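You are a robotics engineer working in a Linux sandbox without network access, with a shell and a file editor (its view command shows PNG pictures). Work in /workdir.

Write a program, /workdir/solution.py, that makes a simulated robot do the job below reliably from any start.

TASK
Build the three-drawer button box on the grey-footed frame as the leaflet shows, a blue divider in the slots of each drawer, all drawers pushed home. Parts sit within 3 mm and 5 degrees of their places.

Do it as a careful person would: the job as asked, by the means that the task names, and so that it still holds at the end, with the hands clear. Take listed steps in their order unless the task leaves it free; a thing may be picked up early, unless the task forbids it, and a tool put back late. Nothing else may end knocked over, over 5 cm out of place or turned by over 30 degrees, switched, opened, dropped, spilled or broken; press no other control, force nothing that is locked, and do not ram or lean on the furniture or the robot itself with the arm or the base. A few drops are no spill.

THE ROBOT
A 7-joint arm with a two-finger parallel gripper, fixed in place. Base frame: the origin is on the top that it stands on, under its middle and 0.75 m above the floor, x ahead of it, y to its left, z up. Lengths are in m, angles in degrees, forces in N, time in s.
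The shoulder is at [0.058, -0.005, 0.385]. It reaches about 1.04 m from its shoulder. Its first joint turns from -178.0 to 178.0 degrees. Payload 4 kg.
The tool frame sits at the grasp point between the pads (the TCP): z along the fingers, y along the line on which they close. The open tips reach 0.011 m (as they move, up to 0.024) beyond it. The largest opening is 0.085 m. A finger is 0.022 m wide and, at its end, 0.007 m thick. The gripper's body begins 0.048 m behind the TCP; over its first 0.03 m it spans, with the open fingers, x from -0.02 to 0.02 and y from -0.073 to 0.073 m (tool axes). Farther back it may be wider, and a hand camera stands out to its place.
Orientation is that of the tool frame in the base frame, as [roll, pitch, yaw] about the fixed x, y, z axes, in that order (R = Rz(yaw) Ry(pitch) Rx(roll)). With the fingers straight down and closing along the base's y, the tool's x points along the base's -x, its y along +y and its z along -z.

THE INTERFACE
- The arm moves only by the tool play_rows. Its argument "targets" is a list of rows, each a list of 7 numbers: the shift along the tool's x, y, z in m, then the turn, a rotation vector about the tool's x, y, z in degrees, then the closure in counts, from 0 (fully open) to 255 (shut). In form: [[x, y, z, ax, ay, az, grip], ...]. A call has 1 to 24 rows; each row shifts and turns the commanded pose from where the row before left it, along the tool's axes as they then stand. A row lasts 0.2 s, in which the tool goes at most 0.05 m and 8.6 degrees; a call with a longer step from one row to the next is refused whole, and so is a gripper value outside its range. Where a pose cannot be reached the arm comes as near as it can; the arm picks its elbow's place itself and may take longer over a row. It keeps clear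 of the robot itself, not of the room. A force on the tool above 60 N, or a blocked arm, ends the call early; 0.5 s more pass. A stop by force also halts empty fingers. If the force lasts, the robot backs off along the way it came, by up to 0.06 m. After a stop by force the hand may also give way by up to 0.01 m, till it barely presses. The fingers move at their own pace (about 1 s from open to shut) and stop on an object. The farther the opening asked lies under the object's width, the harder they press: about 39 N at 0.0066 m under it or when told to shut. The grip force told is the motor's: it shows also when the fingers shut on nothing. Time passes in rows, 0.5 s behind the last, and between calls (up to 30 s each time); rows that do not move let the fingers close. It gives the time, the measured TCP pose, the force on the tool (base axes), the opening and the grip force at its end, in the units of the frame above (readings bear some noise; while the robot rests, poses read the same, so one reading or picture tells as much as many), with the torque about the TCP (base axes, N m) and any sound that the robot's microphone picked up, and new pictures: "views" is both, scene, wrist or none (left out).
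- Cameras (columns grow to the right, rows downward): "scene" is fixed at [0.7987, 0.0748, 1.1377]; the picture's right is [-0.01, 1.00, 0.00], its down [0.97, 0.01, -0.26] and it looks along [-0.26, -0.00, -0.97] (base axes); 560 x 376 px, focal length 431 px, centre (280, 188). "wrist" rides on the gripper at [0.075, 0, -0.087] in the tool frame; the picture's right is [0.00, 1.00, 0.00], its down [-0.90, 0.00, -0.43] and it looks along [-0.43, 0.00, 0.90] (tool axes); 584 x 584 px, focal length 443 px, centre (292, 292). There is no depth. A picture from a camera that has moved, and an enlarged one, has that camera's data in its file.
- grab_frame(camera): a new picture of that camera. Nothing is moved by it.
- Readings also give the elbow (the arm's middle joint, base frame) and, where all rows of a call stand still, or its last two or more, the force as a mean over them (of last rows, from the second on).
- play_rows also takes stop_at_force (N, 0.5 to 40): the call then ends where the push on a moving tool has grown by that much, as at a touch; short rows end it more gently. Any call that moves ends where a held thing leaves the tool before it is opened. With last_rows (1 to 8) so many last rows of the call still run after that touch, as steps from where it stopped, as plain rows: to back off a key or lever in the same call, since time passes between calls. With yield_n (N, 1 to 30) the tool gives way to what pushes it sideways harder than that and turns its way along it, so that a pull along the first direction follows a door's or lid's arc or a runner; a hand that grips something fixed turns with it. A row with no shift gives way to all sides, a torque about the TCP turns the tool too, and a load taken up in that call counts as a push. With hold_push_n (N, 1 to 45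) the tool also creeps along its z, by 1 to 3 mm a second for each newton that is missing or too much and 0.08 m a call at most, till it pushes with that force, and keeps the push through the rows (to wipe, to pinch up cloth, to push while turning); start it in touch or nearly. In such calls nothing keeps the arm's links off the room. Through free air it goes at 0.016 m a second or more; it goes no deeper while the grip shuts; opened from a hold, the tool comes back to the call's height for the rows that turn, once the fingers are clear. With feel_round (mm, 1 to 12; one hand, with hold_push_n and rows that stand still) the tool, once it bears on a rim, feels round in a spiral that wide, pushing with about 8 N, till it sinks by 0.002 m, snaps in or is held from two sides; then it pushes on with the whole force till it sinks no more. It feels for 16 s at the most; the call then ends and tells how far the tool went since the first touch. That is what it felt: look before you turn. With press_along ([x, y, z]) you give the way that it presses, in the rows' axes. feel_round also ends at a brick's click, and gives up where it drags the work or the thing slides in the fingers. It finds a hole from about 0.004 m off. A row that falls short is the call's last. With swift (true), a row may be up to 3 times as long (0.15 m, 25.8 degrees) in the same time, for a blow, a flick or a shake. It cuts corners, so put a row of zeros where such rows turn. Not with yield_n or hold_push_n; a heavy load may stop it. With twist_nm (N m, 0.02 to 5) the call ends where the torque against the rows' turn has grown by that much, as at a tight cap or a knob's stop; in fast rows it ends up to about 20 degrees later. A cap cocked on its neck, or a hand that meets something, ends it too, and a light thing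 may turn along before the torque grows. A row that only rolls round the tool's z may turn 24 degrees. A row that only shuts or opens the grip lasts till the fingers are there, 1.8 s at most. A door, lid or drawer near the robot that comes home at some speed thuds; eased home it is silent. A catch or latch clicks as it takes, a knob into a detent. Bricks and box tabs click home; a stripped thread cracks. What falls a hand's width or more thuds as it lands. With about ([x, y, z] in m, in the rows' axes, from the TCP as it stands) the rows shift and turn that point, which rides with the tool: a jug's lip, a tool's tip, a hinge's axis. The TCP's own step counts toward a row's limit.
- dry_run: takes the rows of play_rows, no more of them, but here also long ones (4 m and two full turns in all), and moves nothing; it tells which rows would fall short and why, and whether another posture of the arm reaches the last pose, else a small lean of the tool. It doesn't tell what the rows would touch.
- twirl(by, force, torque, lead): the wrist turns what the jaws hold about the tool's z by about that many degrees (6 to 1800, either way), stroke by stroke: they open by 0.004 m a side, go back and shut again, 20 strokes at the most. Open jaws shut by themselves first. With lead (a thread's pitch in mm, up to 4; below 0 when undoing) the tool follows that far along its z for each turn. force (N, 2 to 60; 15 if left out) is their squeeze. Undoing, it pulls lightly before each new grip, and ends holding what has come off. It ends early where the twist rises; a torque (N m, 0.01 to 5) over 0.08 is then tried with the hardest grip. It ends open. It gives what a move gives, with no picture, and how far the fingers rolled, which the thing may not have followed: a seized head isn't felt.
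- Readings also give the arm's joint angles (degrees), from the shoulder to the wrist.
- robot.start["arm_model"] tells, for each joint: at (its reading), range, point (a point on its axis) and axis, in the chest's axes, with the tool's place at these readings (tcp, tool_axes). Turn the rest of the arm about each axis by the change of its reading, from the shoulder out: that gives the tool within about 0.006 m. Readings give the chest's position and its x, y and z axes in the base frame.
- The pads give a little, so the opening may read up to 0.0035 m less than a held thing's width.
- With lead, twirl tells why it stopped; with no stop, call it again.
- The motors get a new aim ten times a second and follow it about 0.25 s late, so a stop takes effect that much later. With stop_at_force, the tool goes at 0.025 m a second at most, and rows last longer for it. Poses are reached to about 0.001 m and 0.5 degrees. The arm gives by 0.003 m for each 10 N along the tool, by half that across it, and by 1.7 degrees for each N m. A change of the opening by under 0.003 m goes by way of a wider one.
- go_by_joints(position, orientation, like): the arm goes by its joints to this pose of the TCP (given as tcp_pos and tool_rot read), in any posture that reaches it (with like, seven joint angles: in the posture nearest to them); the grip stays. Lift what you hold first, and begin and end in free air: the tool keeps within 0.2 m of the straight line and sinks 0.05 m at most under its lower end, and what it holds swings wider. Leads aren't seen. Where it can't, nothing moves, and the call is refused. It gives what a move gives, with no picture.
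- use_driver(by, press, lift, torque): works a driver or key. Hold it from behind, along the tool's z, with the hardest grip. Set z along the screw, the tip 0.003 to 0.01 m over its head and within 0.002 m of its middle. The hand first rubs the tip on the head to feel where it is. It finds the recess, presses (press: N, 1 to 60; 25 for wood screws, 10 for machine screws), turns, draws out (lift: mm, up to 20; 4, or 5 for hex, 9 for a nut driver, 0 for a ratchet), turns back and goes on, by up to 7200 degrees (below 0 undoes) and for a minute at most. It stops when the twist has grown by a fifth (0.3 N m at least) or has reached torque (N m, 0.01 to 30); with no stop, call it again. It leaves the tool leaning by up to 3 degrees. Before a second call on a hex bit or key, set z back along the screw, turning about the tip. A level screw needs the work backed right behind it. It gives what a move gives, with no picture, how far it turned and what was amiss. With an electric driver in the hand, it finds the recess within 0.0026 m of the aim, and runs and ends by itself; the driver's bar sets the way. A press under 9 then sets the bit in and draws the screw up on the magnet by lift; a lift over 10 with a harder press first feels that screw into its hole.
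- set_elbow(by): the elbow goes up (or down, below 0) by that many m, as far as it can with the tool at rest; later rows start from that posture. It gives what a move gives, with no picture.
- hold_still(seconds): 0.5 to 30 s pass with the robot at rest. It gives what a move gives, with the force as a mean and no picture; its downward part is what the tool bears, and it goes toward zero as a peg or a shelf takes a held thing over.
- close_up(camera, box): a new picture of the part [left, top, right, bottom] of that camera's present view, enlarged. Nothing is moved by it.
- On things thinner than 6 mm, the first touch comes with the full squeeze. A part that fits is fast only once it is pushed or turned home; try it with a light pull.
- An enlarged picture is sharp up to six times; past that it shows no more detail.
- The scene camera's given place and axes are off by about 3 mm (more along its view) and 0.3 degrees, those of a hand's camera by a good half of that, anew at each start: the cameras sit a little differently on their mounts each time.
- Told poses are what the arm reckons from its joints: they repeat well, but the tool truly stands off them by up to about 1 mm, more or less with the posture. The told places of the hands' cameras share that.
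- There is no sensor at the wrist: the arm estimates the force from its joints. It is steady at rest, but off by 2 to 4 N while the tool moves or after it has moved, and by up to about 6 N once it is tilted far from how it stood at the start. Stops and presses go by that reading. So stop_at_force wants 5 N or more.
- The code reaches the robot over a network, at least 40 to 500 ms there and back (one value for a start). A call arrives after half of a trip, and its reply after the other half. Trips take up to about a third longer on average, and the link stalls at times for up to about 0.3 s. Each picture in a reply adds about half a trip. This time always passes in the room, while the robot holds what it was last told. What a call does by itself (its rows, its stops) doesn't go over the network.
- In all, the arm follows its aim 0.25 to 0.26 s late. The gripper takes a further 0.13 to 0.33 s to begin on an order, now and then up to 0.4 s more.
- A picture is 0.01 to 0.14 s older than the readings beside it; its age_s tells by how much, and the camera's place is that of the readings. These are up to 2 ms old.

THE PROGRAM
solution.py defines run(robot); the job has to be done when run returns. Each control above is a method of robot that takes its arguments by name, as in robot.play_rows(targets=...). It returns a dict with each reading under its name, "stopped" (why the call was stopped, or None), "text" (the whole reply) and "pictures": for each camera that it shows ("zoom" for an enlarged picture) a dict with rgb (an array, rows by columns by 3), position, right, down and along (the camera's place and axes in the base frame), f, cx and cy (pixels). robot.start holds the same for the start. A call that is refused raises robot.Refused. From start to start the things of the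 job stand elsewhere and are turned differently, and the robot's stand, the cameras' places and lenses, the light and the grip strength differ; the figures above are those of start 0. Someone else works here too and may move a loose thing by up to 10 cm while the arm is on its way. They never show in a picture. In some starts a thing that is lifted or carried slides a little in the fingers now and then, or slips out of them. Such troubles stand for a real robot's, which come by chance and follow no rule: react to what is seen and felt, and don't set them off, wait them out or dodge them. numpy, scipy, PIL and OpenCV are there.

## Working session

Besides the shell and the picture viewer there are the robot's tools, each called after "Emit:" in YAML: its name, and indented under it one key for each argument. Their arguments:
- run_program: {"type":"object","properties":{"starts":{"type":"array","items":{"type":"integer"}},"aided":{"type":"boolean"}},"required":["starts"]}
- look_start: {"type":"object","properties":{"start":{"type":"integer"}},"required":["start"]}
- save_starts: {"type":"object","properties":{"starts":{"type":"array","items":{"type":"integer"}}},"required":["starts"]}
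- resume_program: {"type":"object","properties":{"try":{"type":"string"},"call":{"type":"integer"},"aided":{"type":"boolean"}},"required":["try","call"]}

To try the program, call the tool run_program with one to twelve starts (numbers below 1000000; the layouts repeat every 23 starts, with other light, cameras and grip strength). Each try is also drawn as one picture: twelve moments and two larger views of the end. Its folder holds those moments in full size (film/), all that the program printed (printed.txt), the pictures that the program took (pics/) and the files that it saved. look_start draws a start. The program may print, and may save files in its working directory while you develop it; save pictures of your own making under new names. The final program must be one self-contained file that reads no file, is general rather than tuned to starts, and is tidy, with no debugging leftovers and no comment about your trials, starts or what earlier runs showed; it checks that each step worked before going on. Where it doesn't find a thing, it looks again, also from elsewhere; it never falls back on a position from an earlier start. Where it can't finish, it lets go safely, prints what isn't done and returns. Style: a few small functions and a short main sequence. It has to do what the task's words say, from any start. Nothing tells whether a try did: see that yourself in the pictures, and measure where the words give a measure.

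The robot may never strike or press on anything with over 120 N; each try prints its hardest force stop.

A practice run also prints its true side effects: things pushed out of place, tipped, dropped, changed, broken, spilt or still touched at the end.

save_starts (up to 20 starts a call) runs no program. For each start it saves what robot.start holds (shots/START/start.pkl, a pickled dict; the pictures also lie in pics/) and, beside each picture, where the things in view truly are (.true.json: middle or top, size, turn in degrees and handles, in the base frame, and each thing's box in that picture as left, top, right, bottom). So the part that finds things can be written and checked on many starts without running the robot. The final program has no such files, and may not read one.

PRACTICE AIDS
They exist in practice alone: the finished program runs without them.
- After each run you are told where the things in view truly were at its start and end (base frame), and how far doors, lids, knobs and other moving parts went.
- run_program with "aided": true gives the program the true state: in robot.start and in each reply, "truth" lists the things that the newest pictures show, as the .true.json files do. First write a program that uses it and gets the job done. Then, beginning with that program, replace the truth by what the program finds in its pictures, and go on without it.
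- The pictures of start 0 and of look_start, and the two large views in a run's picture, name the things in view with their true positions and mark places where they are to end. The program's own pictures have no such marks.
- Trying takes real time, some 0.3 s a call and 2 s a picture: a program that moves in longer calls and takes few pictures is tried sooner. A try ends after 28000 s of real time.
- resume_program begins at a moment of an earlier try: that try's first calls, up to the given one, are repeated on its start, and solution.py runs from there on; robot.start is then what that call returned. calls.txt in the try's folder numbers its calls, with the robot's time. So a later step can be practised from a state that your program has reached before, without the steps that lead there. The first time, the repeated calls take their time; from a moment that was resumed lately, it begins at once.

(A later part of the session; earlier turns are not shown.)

```bash
cd /workdir && cat -n src/f_job.py
```

```text
     1	
     2	# ---------------------------------------------------------------- looking
     3	
     4	class Job:
     5	    """What is known of the table: fixed things, loose parts, the box so far, and the part in the hand."""
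     6	
     7	    def __init__(self, robot):
     8	        self.arm, self.loose, self.stack = Arm(robot), [], []
     9	        self.fixed = {'stand': Thing('stand', pose()),
    10	                      'table': Thing('table', pose(), block((-2000, 2000), (-2000, 2000), (-50, -6)))}
    11	        self.held = self.grip = self.origin = self.wood = None
    12	        self.box_seen = False
    13	        self.misses = 0         # how often the present step's part has been tried in its seat
    14	
    15	    @property
    16	    def done(self):
    17	        return max(0, len(self.stack) - 1)
    18	
    19	    @property
    20	    def top_frame(self):
    21	        return [t for t in self.stack if t.kind in ('base', 'frame')][-1]
    22	
    23	    def things(self, *without):
    24	        return [t for t in [*self.fixed.values(), *self.loose, *self.stack] if t not in without]
    25	
    26	    def carried_at(self, tool):
    27	        return [hand(tool)] + ([] if self.held is None else [self.held.at(tool @ self.grip)])
    28	
    29	    def gap_at(self, tool, things):
    30	        return min(carried.gap(things) for carried in self.carried_at(tool))
    31	
    32	    def missing(self):
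    33	        needed = collections.Counter(STEPS[self.done:] + [self.done] * (not self.box_seen))
    34	        return needed - collections.Counter(t.kind for t in [*self.loose, self.held] if t)
    35	
    36	    def move(self, thing, where):
    37	        """Takes a thing's new pose; a frame of the box takes the whole box along."""
    38	        thing.pose = where
    39	        if thing in self.stack:
    40	            for part, place in zip(self.stack, PLACES):
    41	                part.pose = where @ pose(place - PLACES[self.stack.index(thing)])
    42	
    43	    def add(self, thing):
    44	        if thing.kind == self.done:
    45	            self.stack, self.box_seen = self.stack or [Thing('base', thing.pose)], True
    46	            self.move(self.stack[0], thing.pose)
    47	        else:
    48	            self.loose.append(thing)
    49	
    50	    def forget(self, thing):
    51	        if thing in self.stack:
    52	            self.box_seen = False
    53	        self.loose = [t for t in self.loose if t is not thing]
    54	
    55	
    56	def close_up(job, camera, view, spot):
    57	    half = int(min(125 * view.scale(spot), view.size.min() / 2 - 1))
    58	    u, v = np.clip(view.project(spot), half, view.size - half - 1).astype(int).tolist()
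    59	    close = job.arm.view(camera, [u - half, v - half, u + half, v + half])
    60	    close.blockers = view.blockers
    61	    return close
    62	
    63	
    64	def levelled(thing, height):
    65	    return thing.at(pose((*thing.pose[:2, 3], height), (0, 0, heading(thing.pose[:3, 0]))))
    66	
    67	
    68	def search_boxes(job, camera, view):
    69	    """Identifies what stands at each likely spot, until no box part is missing."""
    70	    frame, tray, drawer = (Thing(kind, pose()) for kind in ('frame', 'tray', 'drawer'))
    71	    box = Thing(job.done, pose((0, 0, 8)))
    72	    spots = box_spots(view)
    73	    if job.done and not job.box_seen:
    74	        spots = [job.stack[0].middle] + box_spots(view, job.stack[-1].middle[2] * 0.7) + spots
    75	    for spot in spots:
    76	        known = job.loose + job.stack * job.box_seen
    77	        if set(job.missing()) - {'divider'} and all(norm((t.middle - spot)[:2]) > 60 for t in known):
    78	            close = close_up(job, camera, view, spot + (0, 0, 25))
    79	            found = identify(close, spot, [frame, tray, drawer, box], known, reach=36)
    80	            if found.kind in ('frame', 0):
    81	                found = identify(close, found.middle, [box if has_foot(close, found) else frame], known, reach=12)
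    82	            if found.share > GOOD and found.kind in job.missing():
    83	                job.add(levelled(found, 8 * (found.kind == job.done)))
    84	
    85	
    86	def search_dividers(job, camera, view):
    87	    """Picks the dividers out of each blue spot; three of them tell where their rack is."""
    88	    for spot in divider_spots(view):
    89	        if 'divider' not in job.missing():
    90	            return
    91	        close = close_up(job, camera, view, spot + (0, 0, 25))
    92	        while 'divider' in job.missing():
    93	            known = [t for t in job.loose + job.stack if t.kind == 'divider']
    94	            found = identify(blue_only(close, colour_levels(view)[0], known), spot, [Thing('divider', pose((0, 0, 6)))],
    95	                             job.loose + job.stack, reach=66)
    96	            if found.share < 0.5 or found.surplus < 10:
    97	                break
    98	            job.add(levelled(found, 6))
    99	            if len(known) == 2 and not job.done:
   100	                job.fixed['rack'] = Thing('rack', pose(np.mean([t.pose[:3, 3] for t in known + [found]], 0) * (1, 1, 0),
   101	                                                       (0, 0, heading(found.pose[:3, 0]))))
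   102	
   103	
   104	def park(job, turn, lean):
   105	    """Draws the arm in toward its stand, clear of the scene camera's view, with the wrist camera looking out."""
   106	    arm = job.arm
   107	    bearing = np.clip(heading(1000 * np.array(arm.robot.start['pictures']['scene']['position']) - SHOULDER) + turn, -100, 70)
   108	    goal = pointing(apply(spin(bearing), (360, 0, 450)) + SHOULDER * (1, 1, 0), bearing, lean)
   109	    if arm.tool[2, 3] < 360:
   110	        arm.follow(within_reach(raised(arm.tool, 360 - arm.tool[2, 3])))
   111	    arm.swing(goal)
   112	
   113	
   114	def survey(job):
   115	    """Looks for everything that is missing, with both cameras and from one place after another."""
   116	    for place in [None] * bool(job.stack) + [(0, 25), (-50, 35), (50, 35), (0, 55), (0, 0)]:
   117	        if place:
   118	            park(job, *place)
   119	        else:
   120	            travel(job, within_reach(raised(job.arm.tool, 140)))
   121	        for camera in ('scene', 'wrist') if place else ('wrist', 'scene'):
   122	            view = job.arm.view(camera)
   123	            view.blockers = job.carried_at(job.arm.tool)
   124	            if camera == 'scene' and place:
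   125	                job.wood = table_maps(view, 0)[0]
   126	                leaflet = find_leaflet(view)
   127	                if leaflet.share > GOOD:
   128	                    job.fixed['leaflet'] = leaflet.grown(8)
   129	            search_boxes(job, camera, view)
   130	            search_dividers(job, camera, view)
   131	            if not job.missing() and 'leaflet' in job.fixed:
   132	                return
   133	
   134	
   135	def look(job):
   136	    """A wrist view, with the held part measured anew in it, since it may slide in the fingers."""
   137	    view, tool, part = job.arm.view('wrist'), job.arm.tool, job.held
   138	    if part is not None:
   139	        if job.arm.width < 1:
   140	            raise Trouble('the hand is empty')
   141	        fit = in_hand(view, part.at(tool @ job.grip), tool, job.things())
   142	        if fit.count and fit.share < 0.4:
   143	            raise Slid(f'the {part.kind} cannot be made out in the fingers')
   144	        part.pose, job.grip = fit.pose, inv(tool) @ fit.pose
   145	        view.blockers.append(fit.grown(1))
   146	    return view
   147	
   148	
   149	def refresh(job, view, things, reach, slack=RESTING):
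   150	    """Measures anew those of the things that the view shows well."""
   151	    for thing in things:
   152	        fit = locate(view, thing, (reach, reach, 0, 0, 0, 2), job.things(thing), slack)
   153	        if fit.share > GOOD and fit.surplus > 25:
   154	            thing.pose = fit.pose
   155	
   156	
   157	def sight(job, thing, tool, doubt=(100, 100, 0)):
   158	    """Goes to look at a thing with the hand turned as at that tool pose, and measures it.
   159	    A drawer of the box is found by way of its frame."""
   160	    travel(job, viewpoint(job, thing, tool), doubt)
   161	    view, outer = look(job), job.top_frame if thing in job.stack else thing
   162	    perched = thing.kind == 'divider' and thing.gap(job.stack) > 5      # it may stand on the rack, or on the table
   163	    fit = locate(view, outer, (16, 16, 12 * perched, 0, 0, 7), job.things(outer))
   164	    if fit.share < GOOD:
   165	        job.forget(thing)
   166	        raise Trouble(f'the {thing.kind} is not where it was')
   167	    job.move(outer, fit.pose)
   168	    refresh(job, view, [thing] * (thing is not outer), 1.5, KNOWN)
   169	    refresh(job, view, [t for t in job.loose if t is not thing and t.kind != 'divider'], 10)
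   170	    return view
   171	
   172	
   173	# ---------------------------------------------------------------- handling
   174	
   175	DITHERS = [(0, 0, 0), (0, 0, 0), (0.8, 0, 0), (-0.8, 0, 0), (0, -0.8, 0)]     # added to the aim, try by try
   176	
   177	
   178	def travel(job, goal, doubt=0, down=True):
   179	    """Goes up, across just clear of everything, and down to the goal, or else stays above it."""
   180	    path = clear_height(job, route(job.arm.tool, goal), doubt)
   181	    job.arm.follow(path[0], *path, path[-1], *[goal, goal] * down)
   182	
   183	
   184	def pinch(job, part, grasp):
   185	    """Closes the fingers on a wall of the part; gives where the part should then be, in the tool's frame."""
   186	    arm, tool = job.arm, part.pose @ grasp.opened
   187	    travel(job, tool, down=False)
   188	    if arm.ease(tool, step=5) > 3:
   189	        raise Trouble(f'the fingers met something on the way to the {part.kind}')
   190	    miss = offset(tool, arm.tool) * (1, 0, 1, 0, 1, 0)
   191	    arm.grip(SHUT)
   192	    job.forget(part)
   193	    if not 1.5 < arm.width < 5.5 + grasp.roll / 3:
   194	        raise Trouble(f'the fingers did not close on the wall of the {part.kind}')
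   195	    return inv(grasp.closed @ pose(miss[:3], miss[3:]))
   196	
   197	
   198	def fetch(job, part, grasp):
   199	    """Pinches a part, notes how it shows in the fingers, and lifts it off."""
   200	    arm = job.arm
   201	    arm.grip(AJAR)
   202	    if abs(arm.joints[2]) > 50 or abs(arm.joints[4]) > 90:
   203	        arm.follow(within_reach(raised(arm.tool, 360 - arm.tool[2, 3])))
   204	        above = part.pose @ grasp.opened
   205	        arm.swing(within_reach(raised(above, 360 - above[2, 3])))
   206	    sight(job, part, raised(part.pose @ grasp.opened, 20))
   207	    if part in job.stack or part.gap(job.stack) > 3:
   208	        job.origin = part.pose
   209	    grip = pinch(job, part, grasp)
   210	    view = arm.view('wrist')
   211	    fit = locate(view, part.at(arm.tool @ grip), (0, 2, 0, 0, 0, 0), job.things(part), FIRM, arm.tool)
   212	    if part.kind != 'divider':
   213	        slack = FIRM + SLIDING * (0.5 + grasp.roll / 8)
   214	        fit = traced(view, locate(view, fit, (1.5, 0, grasp.roll / 8, 0, 0, 0), (), slack, arm.tool))
   215	    job.held, job.grip, part.edges = part, inv(arm.tool) @ fit.pose, fit.edges
   216	    arm.follow(raised(arm.tool, 20), step=8)
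   217	
   218	
   219	def let_go(job, where):
   220	    part, job.held = job.held, None
   221	    part.pose, part.edges = where, None
   222	    job.arm.grip(AJAR)
   223	    if part in job.stack:
   224	        job.box_seen = True
   225	    else:
   226	        job.loose.append(part)
   227	
   228	
   229	def set_down(job, place):
   230	    """Lowers the held part until it bears, allowing that it may hang low in the fingers, and lets go."""
   231	    travel(job, raised(place, 45) @ inv(job.grip), (0, 0, 45))
   232	    job.arm.ease(raised(place, -1) @ inv(job.grip), step=4, force=10)
   233	    let_go(job, place)
   234	
   235	
   236	def way_in(kind, target):
   237	    """Offsets from the seat, in the axes of the host, through which a part goes home.
   238	    A close-fitting part goes in tilted, its low end first and then against its wall, which makes room for the other."""
   239	    out = -target.pull
   240	    if kind == 'drawer':
   241	        return [pose((-2.3, out, 54), (0, 4, 0)), *2 * [pose((-2.3, out, 45.5), (0, 4, 0))],
   242	                *2 * [pose((0.9, out, 45.5), (0, 4, 0))], pose((1.2, out, 39)), pose((0, out, 30)), pose((0, out, 2)),
   243	                *3 * [pose((0, 0.8, 2))], pose((0, 0.8, -1))]
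   244	    if kind == 'divider':
   245	        return [pose((0, -3, 46), (-5, 0, 0)), *2 * [pose((0, -3, 37), (-5, 0, 0))],
   246	                *2 * [pose((0, 0.7, 37), (-5, 0, 0))], pose((0, 1, 32)), pose((0, 0.7, -1))]
   247	    return [pose((0, 0, 13)), pose((0, 0, -1))]
   248	
   249	
   250	def insert(job, target):
   251	    """Lowers the held part into its seat, sliding a drawer home, and checks that it sits there."""
   252	    arm, part, way = job.arm, job.held, way_in(job.held.kind, target)
   253	
   254	    def tool_at(step):
   255	        return target.host.pose @ pose(DITHERS[job.misses % len(DITHERS)]) @ step @ target.seat @ inv(job.grip)
   256	
   257	    sight(job, target.host, raised(tool_at(way[0]), -10))
   258	    travel(job, raised(tool_at(way[0]), 4))
   259	    refresh(job, look(job), [target.host], 3, KNOWN)
   260	    arm.settle(tool_at(way[0]))
   261	    arm.ease(*map(tool_at, way[1:]))
   262	    job.misses += 1
   263	    look(job)
   264	    if part.error(goal_of(target)) > 3.5:
   265	        raise Trouble(f'the {part.kind} did not go home')
   266	
   267	
   268	def check(job, part, target):
   269	    """Looks at the part that was let go, and counts it to the box if it sits in its place."""
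   270	    view = sight(job, part, job.arm.tool, 0)
   271	    if part.kind in ('drawer', 'divider'):
   272	        refresh(job, view, [target.host], 3, KNOWN)
   273	    free, seated = (polish(view, part.at(p), p, KNOWN, job.things(part)) for p in (part.pose, goal_of(target)))
   274	    if seated.share > free.share - 0.05:    # seen nearly edge-on, a part fits several poses alike
   275	        part.pose = seated.pose
   276	    if part.error(goal_of(target)) > 2.5:
   277	        raise Trouble(f'the {part.kind} is not in its place')
   278	    job.forget(part)
   279	    job.stack.append(part)
   280	    job.misses = 0
   281	
   282	
   283	def take(job, kind):
   284	    """Gets a part of that kind into the hand; where none can be taken to the box, something is moved first."""
   285	    plan = direct_plan(job, kind)
   286	    if plan.part is None:
   287	        survey(job)
   288	        plan = detour_plan(job, kind)
   289	        if plan.part is not None:
   290	            fetch(job, plan.part, plan.grasp)
   291	            set_down(job, plan.target.seat)
   292	            plan = direct_plan(job, kind)
   293	    if plan.part is None:
   294	        raise Trouble(f'no way to take a {kind} to the box')
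   295	    fetch(job, plan.part, plan.grasp)
   296	
   297	
   298	def install(job, kind):
   299	    """One step of the leaflet."""
   300	    if not job.box_seen:
   301	        raise Trouble('the grey-footed frame is not to be seen')
   302	    if job.held is None:
   303	        take(job, kind)
   304	    part = job.held
   305	    target = min(targets_for(job, kind), key=lambda t: placing_effort(job, part, inv(job.grip), t))
   306	    insert(job, target)
   307	    let_go(job, part.pose)
   308	    check(job, part, target)
   309	
   310	
   311	def recover(job, put_back):
   312	    """Gets the hand clear, puts a held part back if asked to, and looks for whatever is missing."""
   313	    arm = job.arm
   314	    if job.held is None or arm.width < 1:
   315	        job.held = None
   316	        arm.grip(AJAR)
   317	    arm.follow(clear_height(job, [arm.tool])[0], step=10)
   318	    if put_back and job.held is not None:
   319	        set_down(job, job.origin)
   320	    if job.missing():
   321	        survey(job)
   322	
   323	
   324	def run(robot):
   325	    job, troubles = Job(robot), []
   326	    survey(job)
   327	    while job.done < len(STEPS) and len(troubles) < 10:
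   328	        try:
   329	            if troubles:
   330	                recover(job, put_back=isinstance(troubles[-1], Slid) or job.misses % 3 == 0 < job.misses)
   331	            install(job, STEPS[job.done])
   332	            troubles = []
   333	        except Trouble as trouble:
   334	            print(f'Step {job.done + 1}: {trouble}')
   335	            troubles.append(trouble)
   336	    if troubles:
   337	        print('Not done:', ', '.join(STEPS[job.done:]))
   338	        if job.held is not None:
   339	            set_down(job, job.origin)
   340	    job.arm.follow(within_reach(raised(job.arm.tool, 100)))
```

```bash
cd /workdir && cat dev/debug.py dev/build.sh dev/tp1.py dev/replay.py dev/sub.py dev/load.py dev/x1.py; ls runs | tail -20; diff -r /tmp/src_v18 src | head -400
```

```text
# ================= DEBUG LAYER (development builds only) =================
import pickle as _pk, time as _tm, sys as _sy
np.set_printoptions(suppress=True, precision=1, linewidth=200)
_S = {'n': 0, 'clock': 0, 'calls': 0, 't0': _tm.time(), 'log': [], 'job': None}
def _p(*a): print(f"[{_S['clock']:6.1f} c{_S['calls']}]", *a)
def _ps(T):
    return f"{T[:3,3]} yaw {heading(T[:3,0]):.2f} tilt {np.degrees(T[2,0]):.2f},{np.degrees(T[2,1]):.2f}"
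class _Proxy:
    def __init__(s, r): s._r = r; s.start = r.start; s.Refused = r.Refused
    def __getattr__(s, name):
        f = getattr(s._r, name)
        def g(**kw):
            _S['calls'] += 1
            try: r = f(**kw)
            except s.Refused as e:
                _p('REFUSED', name, str(e)[:200]); _S['log'].append((name, kw, e.args)); raise
            _S['log'].append((name, kw, r)); _S['clock'] = r.get('clock', _S['clock']); _S['last'] = r
            if r.get('stopped'): _p('   STOP', r['stopped'][:60], r.get('force'), r.get('tcp_pos'), r.get('joint angles'))
            extra = [l for l in r['text'].split('\n') if any(w in l.lower() for w in ('sound', 'heard', 'thud', 'click', 'short'))]
            if extra: _p('   TEXT', extra)
            return r
        return g
_view0 = Arm.view
def _view(self, camera, box=None):
    v = _view0(self, camera, box); r = _S['last']['pictures']
    _S['n'] += 1; v.n = _S['n']; v.canvas = cv2.resize((r['zoom'] if box else r[camera])['rgb'][..., ::-1], None, fx=1.5, fy=1.5, interpolation=cv2.INTER_CUBIC)
    if not _S.get('quiet'): cv2.imwrite(f'v{v.n:03d}.jpg', v.canvas)
    return v
Arm.view = _view
def _draw(view, t, others):
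    px, nm, _ = view.sight(t, pose(), others)
    if len(px) and not _S.get('quiet'):
        miss, c = view.nearest_edges(px, nm, 2)
        for p, ok in zip(px, (abs(miss) < 1) & (c > 0.015)):
            cv2.circle(view.canvas, tuple(np.round((p * 1.5 + .25) * 4).astype(int)), 4, (0, 255, 0) if ok else (0, 0, 255), -1, cv2.LINE_AA, 2)
        cv2.imwrite(f'v{view.n:03d}.jpg', view.canvas)
    return len(px)
_locate0, _identify0 = locate, identify
def locate(view, thing, reach, others=(), slack=RESTING, pivot=None):
    t = _locate0(view, thing, reach, others, slack, pivot)
    who = _sy._getframe(1).f_code.co_name
    if who not in ('__init__', 'identify', 'slid_box', 'in_hand', '<listcomp>', '<genexpr>') and (t.share > 0 or who != 'refresh'):
        n = _draw(view, t, others) if who != 'refresh' or t.share > GOOD else t.count
        if who != 'refresh' or n > 60 and (thing in _S['job'].stack or norm(offset(thing.pose, t.pose)[:3]) > 7 and t.share > GOOD):
            d = offset(thing.pose, t.pose) if pivot is None else offset(pivot, t.pose @ inv(thing.pose) @ pivot)
            _p(f'   v{view.n} {who} {t.kind} share {t.share:.2f} n {n:.0f} d {d[:3]} {np.round(d[3:],2).tolist()}', _ps(t.pose) if who != 'look' else '')
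    return t
def identify(view, spot, rests, others=(), reach=30):
    t = _identify0(view, spot, rests, others, reach); n = _draw(view, t, others)
    _p(f'   v{view.n} identify {t.kind} share {t.share:.2f} n {n}', _ps(t.pose)); return t
_in_hand0 = in_hand
def in_hand(view, held, tool, others):
    try: t = _in_hand0(view, held, tool, others)
    except Slid:
        _draw(view, held, others); _p(f'   v{view.n} in_hand {held.kind} TOO FAR'); raise
    n = _draw(view, t, others); d = offset(tool, t.pose @ inv(held.pose) @ tool)
    _p(f'   v{view.n} in_hand {t.kind} share {t.share:.2f} n {n} d {d[:3]} {np.round(d[3:],2).tolist()}', 'SLID' if abs(d[[0,2,4]]).max() > .2 else '', strip_marks(view, tool) if t.kind == 'divider' else ''); return t
_ease0 = Arm.ease
def _ease(self, *a, **k):
    goal = a[-1]; d0 = offset(self.tool, goal); r = _ease0(self, *a, **k)
    d = offset(self.tool, goal); _p(f"   ease {norm(d0[:3]):.0f} left {goal[:3,3]-self.tool[:3,3]} {d[3:]} F {_S['last']['force']}"); return r
Arm.ease = _ease
def _trace(name, show):
    f = globals()[name]
    def g(job, *a, **k):
        _S['job'] = job; _p(name, show(job, *a, **k)); return f(job, *a, **k)
    globals()[name] = g
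_trace('fetch', lambda j, p, g: f"{p.kind} {p.pose[:2,3]} at {g.closed[:3,3]} lean {np.degrees(np.arcsin(g.closed[2,0])):.0f} roll {norm(offset(g.opened,g.closed)[3:]):.0f} joints {j.arm.joints}")
_trace('insert', lambda j, t: f"{j.held.kind} pull {t.pull} misses {j.misses} w {j.arm.width:.1f} joints {j.arm.joints}")
_trace('let_go', lambda j, w: f"joints {j.arm.joints} ideal {posture(j.arm.tool)}")
_trace('survey', lambda j: dict(j.missing()))
_trace('park', lambda j, *a: a)
_trace('set_down', lambda j, p: _ps(p))
_err0 = Thing.error
def _err(self, where):
    e = _err0(self, where); d = offset(where, self.pose); who = _sy._getframe(1).f_code.co_name
    if who not in ('<lambda>', 'in_hand', 'look', 'slid_box'): _p(f'   {who} error {self.kind} {e:.1f} {d[:3]} {d[3:]}')
    return e
Thing.error = _err
_run0 = run
def run(robot):
    try: _run0(_Proxy(robot))
    finally:
        _p('END real', round(_tm.time() - _S['t0']), 'done', _S['job'].done if _S['job'] else None)
        if not _S.get('quiet'): _pk.dump((robot.start, _S['log']), open('log.pkl', 'wb'))
#!/bin/bash
cd /workdir; cat src/*.py > solution.py; [ "$1" = final ] || cat dev/debug.py $1 >> solution.py; python3 -c "import solution" && wc -l solution.py; rm -rf __pycache__
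exec(open('dev/load.py').read())
class Rb: pass
def mkjob(s):
    d=pickle.load(open(f'shots/{s}/start.pkl','rb')); rb=Rb(); rb.start=d
    job=Job(rb); p=d['pictures']['scene']
    w=pose(1000*np.asarray(p['position'])); w[:3,:3]=Rotation.from_matrix(np.array([p['right'],p['down'],p['along']]).T).as_matrix()
    v=View(p,w); job.fixed['leaflet']=find_leaflet(v).grown(8); job.wood=table_maps(v,0)[0]
    for t in json.load(open(f'shots/{s}/pics/000_scene.true.json'))['things']:
        k=KN.get(t['name'])
        if not k: continue
        P=pose((t['centre'][0]*1000,t['centre'][1]*1000,0),(0,0,t['yaw']))@pose({'base':(0,-2,8),'drawer':(0,9,0),'divider':(0,0,6)}.get(k,(0,0,0)))
        if k=='base': job.stack=[Thing(k,P)]; job.box_seen=True
        else: job.loose.append(Thing(k,P))
    dv=[t for t in job.loose if t.kind=='divider']
    job.fixed['rack']=Thing('rack',raised(dv[1].pose,-6))
    return job
def lean(g): return round(np.degrees(np.arcsin(g[2,0])))
def desc(p):
    g=p.grasp; roll=norm(offset(g.opened,g.closed)[3:]); l=lean(g.closed)
    return f'{p.cost:.1f}'+(f' L{l}' if l else '')+(f' R{roll:.0f}' if roll>1 else '')+(f' p{p.target.pull}' if 0<p.target.pull<30 else '')
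def sim(job):
    out=[]
    for kind in STEPS:
        p=direct_plan(job,kind); pre=''
        if p.cost==np.inf:
            q=detour_plan(job,kind)
            if q.cost<np.inf:
                pre=f'[move {q.part.kind} {desc(q)} to {q.target.seat[:2,3]}] '; q.part.pose=q.target.seat; p=direct_plan(job,kind)
        if p.cost==np.inf: p=Plan(0,[t for t in job.loose if t.kind==kind][0],None,targets_for(job,kind)[0]); out.append(f'{kind[:3]} ***NONE***')
        else: out.append(f'{pre}{kind[:3]} {desc(p)}')
        cell=norm((GRID-p.part.middle)[...,:2],axis=2)<100; job.wood=np.where(cell,1,job.wood).astype(np.float32)
        job.forget(p.part); p.part.pose=goal_of(p.target); job.stack.append(p.part)
    return out
if __name__=='__main__':
    t0=time.time(); print({k:len(grasps(k)) for k in WALLS},time.time()-t0)
    for s in map(int,sys.argv[1:]):
        job=mkjob(s); t0=time.time()
        print(s,' | '.join(sim(job)),f'{time.time()-t0:.1f}s')
"""Replays the survey offline on the pictures of an earlier run."""
import pickle, sys
exec(open('/workdir/dev/load.py').read())
def load(run):
    start, log = pickle.load(open(f'/workdir/runs/{run}/log.pkl','rb'))
    views=[]; arm=None
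    class R: pass
    last=start; rb=R(); rb.start=start; mount=Arm(rb).mount
    for name,kw,r in log:
        if isinstance(r,dict) and 'tcp_pos' in r: last=r
        if isinstance(r,dict) and r.get('pictures'):
            for k,p in r['pictures'].items():
                r=last
                cam = kw.get('camera',k)
                tool = pose(1000*np.array(r['tcp_pos'])); tool[:3,:3]=Rotation.from_euler('xyz',r['tool_rot'],degrees=True).as_matrix()
                where = tool@mount
                if cam=='scene':
                    where = pose(1000*np.asarray(p['position'])); where[:3,:3]=Rotation.from_matrix(np.array([p['right'],p['down'],p['along']]).T).as_matrix()
                views.append((p,where,tool,1000*r['gripper_width'],cam))
    return start, log, views
def getview(views,n):
    p,where,tool,w,cam=views[n-1]; v=View(p,where,[hand(tool,w)]); v.rgb=p['rgb']; v.tool=tool; v.width=w; return v
def draw(v,things,name,others=()):
    c=cv2.resize(v.rgb[...,::-1],None,fx=1.5,fy=1.5,interpolation=cv2.INTER_CUBIC)
    for t in things:
        px,nm,_=v.sight(t,pose(),others)
        if len(px)==0: continue
        miss,ct=v.nearest_edges(px,nm,2)
        for p,ok in zip(px,(abs(miss)<1)&(ct>0.015)):
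            cv2.circle(c,tuple(np.round((p*1.5+.25)*4).astype(int)),4,(0,255,0) if ok else (0,0,255),-1,cv2.LINE_AA,2)
    cv2.imwrite(name,c)
def ps(T): return f"{T[:3,3]} yaw {heading(T[:3,0]):.2f} tilt {np.degrees(T[2,0]):.2f},{np.degrees(T[2,1]):.2f}"
np.set_printoptions(suppress=True, precision=1, linewidth=200)
def fileview(path):
    j=json.load(open(path+'.json')); rgb=cv2.imread(path+'.png')[...,::-1].copy(); j['rgb']=rgb
    where = pose(1000*np.asarray(j['position'])); where[:3,:3]=Rotation.from_matrix(np.array([j['right'],j['down'],j['along']]).T).as_matrix()
    tool=where@inv(MOUNT); v=View(j,where,[hand(tool,3)]); v.rgb=rgb; v.tool=tool; return v
def plot(series,lo,hi,h=200,sx=2):
    c=np.full((h,len(series[0])*sx,3),255,np.uint8)
    for y in np.arange(np.ceil(lo*5)/5,hi,0.2): cv2.line(c,(0,int((hi-y)/(hi-lo)*h)),(c.shape[1],int((hi-y)/(hi-lo)*h)),(0,0,0) if abs(y)<1e-6 else (225,225,225))
    for x in range(0,len(series[0]),50): cv2.line(c,(x*sx,0),(x*sx,h),(225,225,225))
    for s,col in zip(series,[(255,0,0),(0,0,255),(0,160,0),(0,140,255)]):
        cv2.polylines(c,[np.c_[np.arange(len(s))*sx,(hi-np.array(s))/(hi-lo)*h].astype(np.int32)],False,col)
    return c
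def sub(path, old, new, count=1):
    s=open(path).read(); assert old in s, (path, old); open(path,'w').write(s.replace(old,new,count))
A,B,C,D,E_,F=['/workdir/src/'+n for n in ('a_geo.py','b_vision.py','c_survey.py','d_arm.py','e_plan.py','f_job.py')]
G='/workdir/dev/debug.py'
import glob,pickle,json,time,sys
for _f in sorted(glob.glob('/workdir/src/*.py')): exec(compile(open(_f).read(),_f,'exec'))
np.set_printoptions(suppress=True,precision=1,linewidth=200)
KN={'grey-footed drawer frame':'base','white drawer frame':'frame','white top tray':'tray','frosted drawer':'drawer','blue divider':'divider'}
def run(robot):
    r=_Proxy(robot)
    def go(dz,n=1,views=None):
        kw={'views':views} if views else {}
        q=r.play_rows(targets=[[0,0,dz/1000/n,0,0,0,255]]*n+[[0,0,0,0,0,0,255]]*3,**kw)
        print(q['tcp_pos'],q['tool_rot'],q['force'],q['ft_torque'],q['gripper_width'],q['stopped']); return q
    go(0)
    go(8,3)
    for k in range(22): q=go(2,1,'wrist' if k in (3,8,12,21) else None)
    print(q['text'])
008_start0
009_start0
010_start0
011_start0
012_start0
013_start0
014_start0
015_start2
016_start2
016_start4
017_start12
017_start19
017_start2
017_start4
018_start0
018_start1
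018_start11
018_start13
018_start3
018_start5
diff -r /tmp/src_v18/a_geo.py src/a_geo.py
141a142,154
>     @property
>     def upright(self):
>         return self.pose[2, 2] > 0.999
> 
>     def turned(self, turn):
>         """The thing turned about its middle, by a rotation vector in its own axes."""
>         other = self.at(self.pose @ pose(turn=turn))
>         return other.at(moved(other.pose, self.middle - other.middle))
> 
>     def resting(self, spot):
>         """The thing with its middle over the spot and its lowest corner at the spot's height."""
>         return self.at(moved(self.pose, np.subtract(spot, (*self.middle[:2], self.corners[:, 2].min()))))
> 
diff -r /tmp/src_v18/b_vision.py src/b_vision.py
5c5,6
< KNOWN = np.array([2, 2, 0.3, 0.1, 0.1, 0.5])        # the same for a thing that has just been measured,
---
> FALLEN = np.array([50, 50, 50, 20, 20, 20])         # the same for a thing that may lie at a slant,
> KNOWN = np.array([2, 2, 0.3, 0.1, 0.1, 0.5])        # for one that has just been measured,
30a32,37
>     def outline(self, thing):
>         """Which pixels lie within the thing's outline."""
>         vertices = apply(thing.pose, [vertex for box in thing.boxes for vertex in itertools.product(*box.T)])
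>         hull = cv2.convexHull(np.int32(16 * self.project(vertices)))
>         return cv2.fillConvexPoly(np.zeros(self.size[::-1], np.uint8), hull, 1, shift=4) > 0
> 
59a67,77
>     @functools.cached_property
>     def levels(self):
>         """The yellowness of grey things, and that above which a pixel is wood."""
>         yellow = self.image[..., 1]
>         level = cv2.threshold(np.uint8(np.clip(128 + 128 * yellow, 0, 255)), 0, 1, cv2.THRESH_OTSU)[0] / 128 - 1
>         return np.median(yellow[yellow <= level + 0.01]), level
> 
>     @property
>     def blue(self):
>         return self.image[..., 1] < self.levels[0] - 0.2
> 
139a158,175
> def locate_fallen(view, thing, others=()):
>     """Fits a thing that may lie at a slant: by turns its place in the picture, and its depth and slant."""
>     step, pivot = 5, pose(thing.middle)
>     pivot[:3, :3] = Rotation.align_vectors([view.eye - thing.middle], [(0, 0, 1)])[0].as_matrix()
>     while step > max(0.5, 1 / view.scale(thing.middle)):
>         for counts in 2 * [(2, 2, 0, 0, 0, 2), (0, 0, 4, 3, 3, 0)]:
>             thing = scan(view, thing, pivot, strides(thing, step) * counts, step, others)[1]
>         step /= 1.7
>     return polish(view, thing, pivot, FALLEN, others)
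> 
> 
> def guesses(view, spot, rests, others, reach, count):
>     """The best rough matches near a spot on the table among things at rest, each tried at every yaw."""
>     turned = [thing.at(pose((*spot[:2], 0), (0, 0, yaw)) @ thing.pose) for thing in rests for yaw in range(0, 360, 15)]
>     found = [scan(view, t, pose(t.middle), (reach, reach, 0, 0, 0, 6), min(reach / 7, 6), others) for t in turned]
>     return [thing for _, thing in sorted(found, key=lambda pair: -pair[0])[:count]]
> 
> 
141,147c177,180
<     """The best fit near a spot on the table among things at rest, each tried at every yaw."""
<     fits, step = [], min(reach / 7, 6)
<     for thing in rests:
<         turned = [thing.at(pose((*spot[:2], 0), (0, 0, yaw)) @ thing.pose) for yaw in range(0, 360, 15)]
<         found = [scan(view, t, pose(t.middle), (reach, reach, 0, 0, 0, 6), step, others) for t in turned]
<         found.sort(key=lambda pair: -pair[0])
<         fits += [locate(view, t, strides(t, 2 * step) * [1, 1, 0, 0, 0, 1], others) for _, t in found[:4]]
---
>     """The best fit near a spot among things that stand upright."""
< truncated lines 279-335 >
...others, reach):
>     """The best fit near a spot for a part that lies flat or at a slant."""
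>     part = Thing(kind, pose())
>     slants, height = (DIVIDER_SLANTS, 9) if kind == 'divider' else (BOX_SLANTS, 0)
>     rests = [part.turned(slant).resting((0, 0, height)) for slant in slants]
>     fits = [locate_fallen(view, guess, others) for guess in guesses(view, spot, rests, others, reach, 8)]
>     return settled(view, max(fits, key=lambda t: t.surplus))
> 
> 
94c114
<     weight = np.clip(colour_levels(view)[0] - view.image[:, columns, 1] - 0.13, 0, 0.1)
---
>     weight = np.clip(view.levels[0] - view.image[:, columns, 1] - 0.13, 0, 0.1)
108c128
<     """The least slide in the fingers that accounts for the divider's marks."""
---
>     """The least slide in the fingers that accounts for the divider's marks, unless two of them are where they were."""
116c136
<     def misfit(slide):
---
>     def misses(slide):
118c138
<         return np.r_[np.nan_to_num([rows.min(), rows.max(), rows[::2].min()] - marks), slide / 8]
---
>         return [rows.min(), rows.max(), rows[::2].min()] - marks
120c140,142
<     return slid(least_squares(misfit, np.zeros(3)).x)
---
>     if np.sum(abs(misses(np.zeros(3))) < 1.6) >= 2:
>         return held
>     return slid(least_squares(lambda slide: np.r_[np.nan_to_num(misses(slide)), slide / (4, 8, 8)], np.zeros(3)).x)
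148,152c170,177
<     """Where the held part is; a change too small to be told from noise doesn't count as a slide."""
<     firm = polish(view, held, tool, FIRM, others)
<     slide, noise = (slid_divider, 1.3) if held.kind == 'divider' else (slid_box, 0.6)
<     slid = slide(view, firm, tool, others)
<     return polish(view, slid, tool, FIRM, others) if slid.error(firm.pose) > noise else firm
---
>     """Where the held part is. A slide counts if it is too large for noise and suits the part's edges as well."""
>     divider = held.kind == 'divider'
>     firm = locate(view, held, (0, 3 * divider, 0, 0, 0, 0), others, FIRM, tool)
>     slid = (slid_divider if divider else slid_box)(view, firm, tool, others)
>     if slid.error(firm.pose) < (1.3 if divider else 0.6):
>         return firm
>     slid = polish(view, slid, tool, FIRM, others)
>     return slid if slid.share > firm.share - 0.06 else firm
diff -r /tmp/src_v18/d_arm.py src/d_arm.py
7c7
< AJAR, SHUT = 200, 255                                       # closures; ajar is 18 mm
---
> PLAY = 15                                                   # how much wider than a part the fingers open
20c20
<     return Thing('hand', tool, block((-11, 11), (inner, half + 15), (-16, 24), 'y')
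---
>     return Thing('hand', tool, block((-11, 11), (inner, half + 15), (-16, min(24, 27.6 - width / 5)), 'y')
109,110c109,110
<         if stopped:
<             raise Trouble(stopped)
---
>         if stopped or norm(offset(self.tool, poses[-1])[:3]) > 25:
>             raise Trouble(stopped or 'the arm did not get there')
123,125c123,131
<     def grip(self, closure):
<         self.closure = closure
<         self.play([STILL])
---
>     def grip(self, width):
>         closure = int(np.clip(255 - 3 * width, 0, 255))
>         if closure != self.closure:
>             self.closure = closure
>             self.play([STILL])
> 
>     def release(self):
>         if self.closure == 255:
>             self.grip(max(self.width, 3) + PLAY)
diff -r /tmp/src_v18/e_plan.py src/e_plan.py
4,5c4,10
< # Walls to pinch: the middle of the top edge, the direction, shifts along it, and depths of the fingertips.
< FRAME_WALLS = [((58, 0, 50), 90, (0, 15), (34, 22)), ((-58, 0, 50), 90, (0, 15), (34, 22)), ((0, 58.5, 50), 0, (0, 22), (34, 22))]
---
> Wall = collections.namedtuple('Wall', 'middle along shifts depths side width', defaults=(0, 3))
> Grasp = collections.namedtuple('Grasp', 'cost opened closed roll width')    # the tool in the part's frame
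> Target = collections.namedtuple('Target', 'host seat pull', defaults=(0,))  # a drawer goes in `pull` short of its seat
> Plan = collections.namedtuple('Plan', 'cost part grasp target', defaults=(np.inf, None, None, None))
> 
> # Walls to pinch: the middle of the edge, its direction, shifts along it, depths of the fingertips, the side to come from.
> FRAME_WALLS = [Wall((x, y, 50), 90 * (y == 0), (0, 22 if y else 15), (34, 22)) for x, y in ((58, 0), (-58, 0), (0, 58.5))]
9,12c14,18
<     'tray': [((x, y, 26), 90 * (y == 0), (0, 20), (18,)) for x, y in ((58, 0), (-58, 0), (0, 58.5), (0, -58.5))],
<     'drawer': [((0, -56.5, 43), 0, (37, 34), (23, 17)), ((0, 56.5, 43), 0, (24,), (23,)),
<                ((53.5, 0, 43), 90, (0, 25), (23,)), ((-53.5, 0, 43), 90, (0, 25), (23,))],
<     'divider': [((0, 0, 38), 90, (0, 20, 32), (21, 14, 9))],
---
>     'tray': [Wall((x, y, 26), 90 * (y == 0), (0, 20), (18,)) for x, y in ((58, 0), (-58, 0), (0, 58.5), (0, -58.5))],
>     'drawer': [Wall((0, -56.5, 43), 0, (37, 34), (23, 17)), Wall((0, 56.5, 43), 0, (24,), (23,)),
>                Wall((53.5, 0, 43), 90, (0, 25), (23,)), Wall((-53.5, 0, 43), 90, (0, 25), (23,))],
>     'divider': [Wall((0, 0, 38), 90, (0, 20, 32), (21, 14, 9)), Wall((0, 0, 0), 90, (0, 32), (14,), 180),
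>                 *(Wall((side / 60, 0, 19), 90, (0, 15, 32), (5.2, 3.7), side, 38) for side in (90, -90))],
14,16c20,22
< Grasp = collections.namedtuple('Grasp', 'cost opened closed roll')  # the tool in the part's frame, before and after
< Target = collections.namedtuple('Target', 'host seat pull')     # a drawer goes in `pull` short of its seat
< Plan = collections.namedtuple('Plan', 'cost part grasp target', defaults=(np.inf, None, None, None))
---
> # How a divider can be set down, from the best: on its long edge, on an end, flat, or flat from a little height.
> DIVIDER_RESTS = [((0, 0, 0), 0), ((90, 0, 0), 0), ((-90, 0, 0), 0),
>                  ((0, 90, 0), 0), ((0, -90, 0), 0), ((0, 90, 0), 18), ((0, -90, 0), 18)]
21,22c27,28
<     """Ways to pinch a wall of a part. For more reach the hand may lean along the wall, or across it,
<     which tips the part up as the fingers close."""
---
>     """Ways to pinch a part. For more reach the hand may lean along the wall, or across it, which tips
>     the part up as the fingers close; a divider that is taken by its two long edges stays as it lies."""
24,27c30,34
<     for top, along, shifts, depths in WALLS[kind]:
<         for shift, depth, turn, lean in itertools.product(sorted({*shifts, *np.negative(shifts)}), depths, (0, 180),
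<                                                           (0, 15, -15, 30, -30, 45, -45)):
<             pinch = pose(top, (0, 0, along)) @ pose((shift, 0, -depth / 2), (0, 0, turn))
---
>     for wall in WALLS[kind]:
>         for shift, depth, turn, lean in itertools.product(sorted({*wall.shifts, *np.negative(wall.shifts)}), wall.depths,
>                                                           (0, 180), (0, 15, -15, 30, -30, 45, -45)):
>             pinch = (pose(wall.middle, (0, 0, wall.along)) @ pose(turn=(wall.side, 0, 0))
>                      @ pose((shift, 0, -depth / 2), (0, 0, turn)))
30c37
<             if hand(pinch @ tool, inner=2.5).grown((2, 0, 2)).gap([part]) < 0.2:
---
>             if hand(pinch @ tool, wall.width + PLAY, wall.width / 2 + 1).grown((2, 0, 2)).gap([part]) < 0.2:
31a39,40
>             cost = abs(lean) / 15 + abs(abs(shift) - wall.shifts[0]) / 20 + (wall.depths[0] - depth) / 4
>             cost += 1.5 * (shift * np.cos(np.radians(turn)) > 20)       # the camera would look past its end
33,38c42,47
<                 opened = pinch @ pose(turn=(roll, 0, 0)) @ tool
<                 tips_up = (opened @ inv(pinch @ tool))[2, 3] > 0 or kind == 'divider'
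<                 if not roll or tips_up and hand(opened).gap([part]) > 1.5:
<                     cost = abs(lean) / 15 + abs(abs(shift) - shifts[0]) / 20 + (depths[0] - depth) / 4 + abs(roll) * 0.6
<                     cost += 1.5 * (shift * np.cos(np.radians(turn)) > 20)       # the camera would look past its end
<                     found.append(Grasp(cost, opened, pinch @ tool, abs(roll)))
---
>                 sunk = abs(np.sin(np.radians(roll))) * (wall.width - 3) / 2
>                 opened = pinch @ pose(turn=(roll, 0, 0)) @ raised(tool, -sunk)
>                 closed = opened if sunk else pinch @ tool
>                 tips_up = (opened @ inv(closed))[2, 3] > 0 or kind == 'divider'
>                 if not roll or tips_up and hand(opened, wall.width + PLAY).gap([part]) > 1.5:
>                     found.append(Grasp(cost + abs(roll) * 0.6, opened, closed, abs(roll), wall.width))
42c51
< def effort(tool, things):
---
> def effort(tool, width, things):
44c53
<     cost = strain(tool) + strain(raised(tool, 60))
---
>     cost = strain(tool) + strain(raised(tool, 60)) if tool[2, 2] < -0.6 else np.inf
47c56
<     gap = min(hand(raised(tool, height), inner=1.5).gap(things) for height in (0, 60, 130))
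---
>     gap = min(hand(raised(tool, height), width + PLAY, 1.5).gap(things) for height in (0, 60, 130))
59c68
< def placing_effort(job, part, tool, target):
---
> def placing_effort(job, part, tool, width, target):
61,62d69
<     if part.at(entry_of(target)).gap(job.things(part, *job.stack * (target.host is not None))) < 3:
<         return np.inf
64c71,73
<     return max(effort(end @ tool, job.things(part)) for end in ends) + (30 - target.pull) / 10 * (target.pull > 0)
---
>     cost = max(effort(end @ tool, width, job.things(part)) for end in ends) + (30 - target.pull) / 10 * (target.pull > 0)
>     others = job.things(part, *job.stack * (target.host is not None))
>     return cost if cost < np.inf and part.at(entry_of(target)).gap(others) > 3 else np.inf
75,76c84,94
< def best_transfer(job, parts, targets):
<     """The cheapest plan that takes one of the parts from where it lies to one of the targets."""
---
> def picks(job, part):
>     """The grasps by which a part can be taken as it lies, each with its cost."""
>     things = job.things(part)
>     for grasp in grasps(part.kind):
>         cost = grasp.cost + effort(part.pose @ grasp.opened, grasp.width, things)
>         if cost < np.inf:
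>             yield Plan(cost, part, grasp)
> 
> 
> def best_transfer(job, starts, targets):
>     """The cheapest plan that goes on from one of the picks, given by rising grasp cost, to one of the targets."""
78,86c96,101
<     for part in parts:
<         for grasp in grasps(part.kind):
<             if grasp.cost > best.cost:
<                 break
<             picking = grasp.cost + effort(part.pose @ grasp.opened, job.things(part))
<             for target in targets if picking < best.cost else ():
<                 cost = picking + placing_effort(job, part, grasp.closed, target)
<                 if cost < best.cost:
<                     best = Plan(cost, part, grasp, target)
---
>     for cost, part, grasp, _ in starts:
>         if grasp.cost > best.cost:
>             break
>         for target in targets if cost < best.cost else ():
>             plan = Plan(cost + placing_effort(job, part, grasp.closed, grasp.width, target), part, grasp, target)
>             best = cheapest([best, plan])
90,91c105,106
< def direct_plan(job, kind):
<     return best_transfer(job, [t for t in job.loose if t.kind == kind], targets_for(job, kind))
---
> def cheapest(plans):
>     return min([Plan(), *plans], key=lambda plan: plan.cost)
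94,95c109,115
< def free_places(job, part):
<     """Level poses on bare table, at a few spots apart from each other, the handiest first."""
---
> def direct_plan(job, kind, more_targets=()):
>     targets = [*targets_for(job, kind), *more_targets]
>     return cheapest(best_transfer(job, picks(job, part), targets) for part in job.loose if part.kind == kind)
> 
> 
> def free_spots(job, part):
>     """A few spots of bare table, apart from each other, with room for the part; the handiest first."""
98c118,119
<     things, spots, places = job.things(part, job.fixed['table']), [], []
---
>     things, spots = job.things(part, job.fixed['table']), []
>     room = 40 if part.kind == 'divider' else 12
101,104c122,131
<             turned = [pose(spot - (0, 0, part.boxes[..., 2].min()), (0, 0, yaw)) for yaw in range(0, 360, 45)]
<             if all(part.at(place).gap(things) > 12 for place in turned[:4]):
<                 spots, places = spots + [spot], places + turned
<     return places
---
>             if all(part.at(spin(yaw)).resting(spot).gap(things) > room for yaw in (0, 45, 90, 135)):
>                 spots.append(spot)
>     return spots
> 
> 
> def rests_at(part, spots):
>     """Targets that set a part down at those spots: one list for each way in which it can rest, from the best."""
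>     return [[Target(None, part.at(spin(yaw) @ pose(turn=turn)).resting(spot + (0, 0, height)).pose)
>              for spot in spots for yaw in range(0, 360, 45)]
>             for turn, height in DIVIDER_RESTS[:None if part.kind == 'divider' else 1]]
108,109c135,137
<     """A plan that sets down the part itself, a neighbour or the bare base elsewhere, so that the step can be done."""
<     def cost_with(part, where):
---
>     """A plan that sets down the part itself, a neighbour or the bare base elsewhere, so that the step can be done.
>     For a fallen divider it is enough that it can go on from there to a better way of resting."""
>     def cost_with(part, where, more_targets=()):
111c139
<         cost, part.pose = direct_plan(job, kind).cost, here
---
>         cost, part.pose = direct_plan(job, kind, more_targets).cost, here
116,126c144,155
<     for part in in_the_way + [t for t in movable if t.kind == kind] + job.stack * (job.done == 0):
<         plans = []
<         for place in free_places(job, part):
<             plan = best_transfer(job, [part], [Target(None, place, 0)])
<             if plan.cost < np.inf:
<                 plans.append(plan._replace(cost=plan.cost + cost_with(part, place)))
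<             if sum(p.cost < np.inf for p in plans) == 6:
<                 break
<         best = min(plans, key=lambda p: p.cost, default=Plan())
<         if best.cost < np.inf:
<             return best
---
>     for part in in_the_way + [t for t in job.loose if t.kind == kind] + job.stack * (job.done == 0):
>         starts = list(picks(job, part))
>         for rank, targets in enumerate(rests_at(part, free_spots(job, part)) * bool(starts)):
>             plans = []
>             for target in targets:
>                 plan = best_transfer(job, starts, [target])
>                 if plan.part is not None and sum(p.cost < np.inf for p in plans) < 6:
>                     spot = part.at(target.seat).middle * (1, 1, 0)
>                     better = itertools.chain(*rests_at(part, [spot])[:rank if rank < 2 else 1 if rank < 3 else 3])
>                     plans.append(plan._replace(cost=plan.cost + cost_with(part, target.seat, better)))
>             if cheapest(plans).part is not None:
>                 return cheapest(plans)
```

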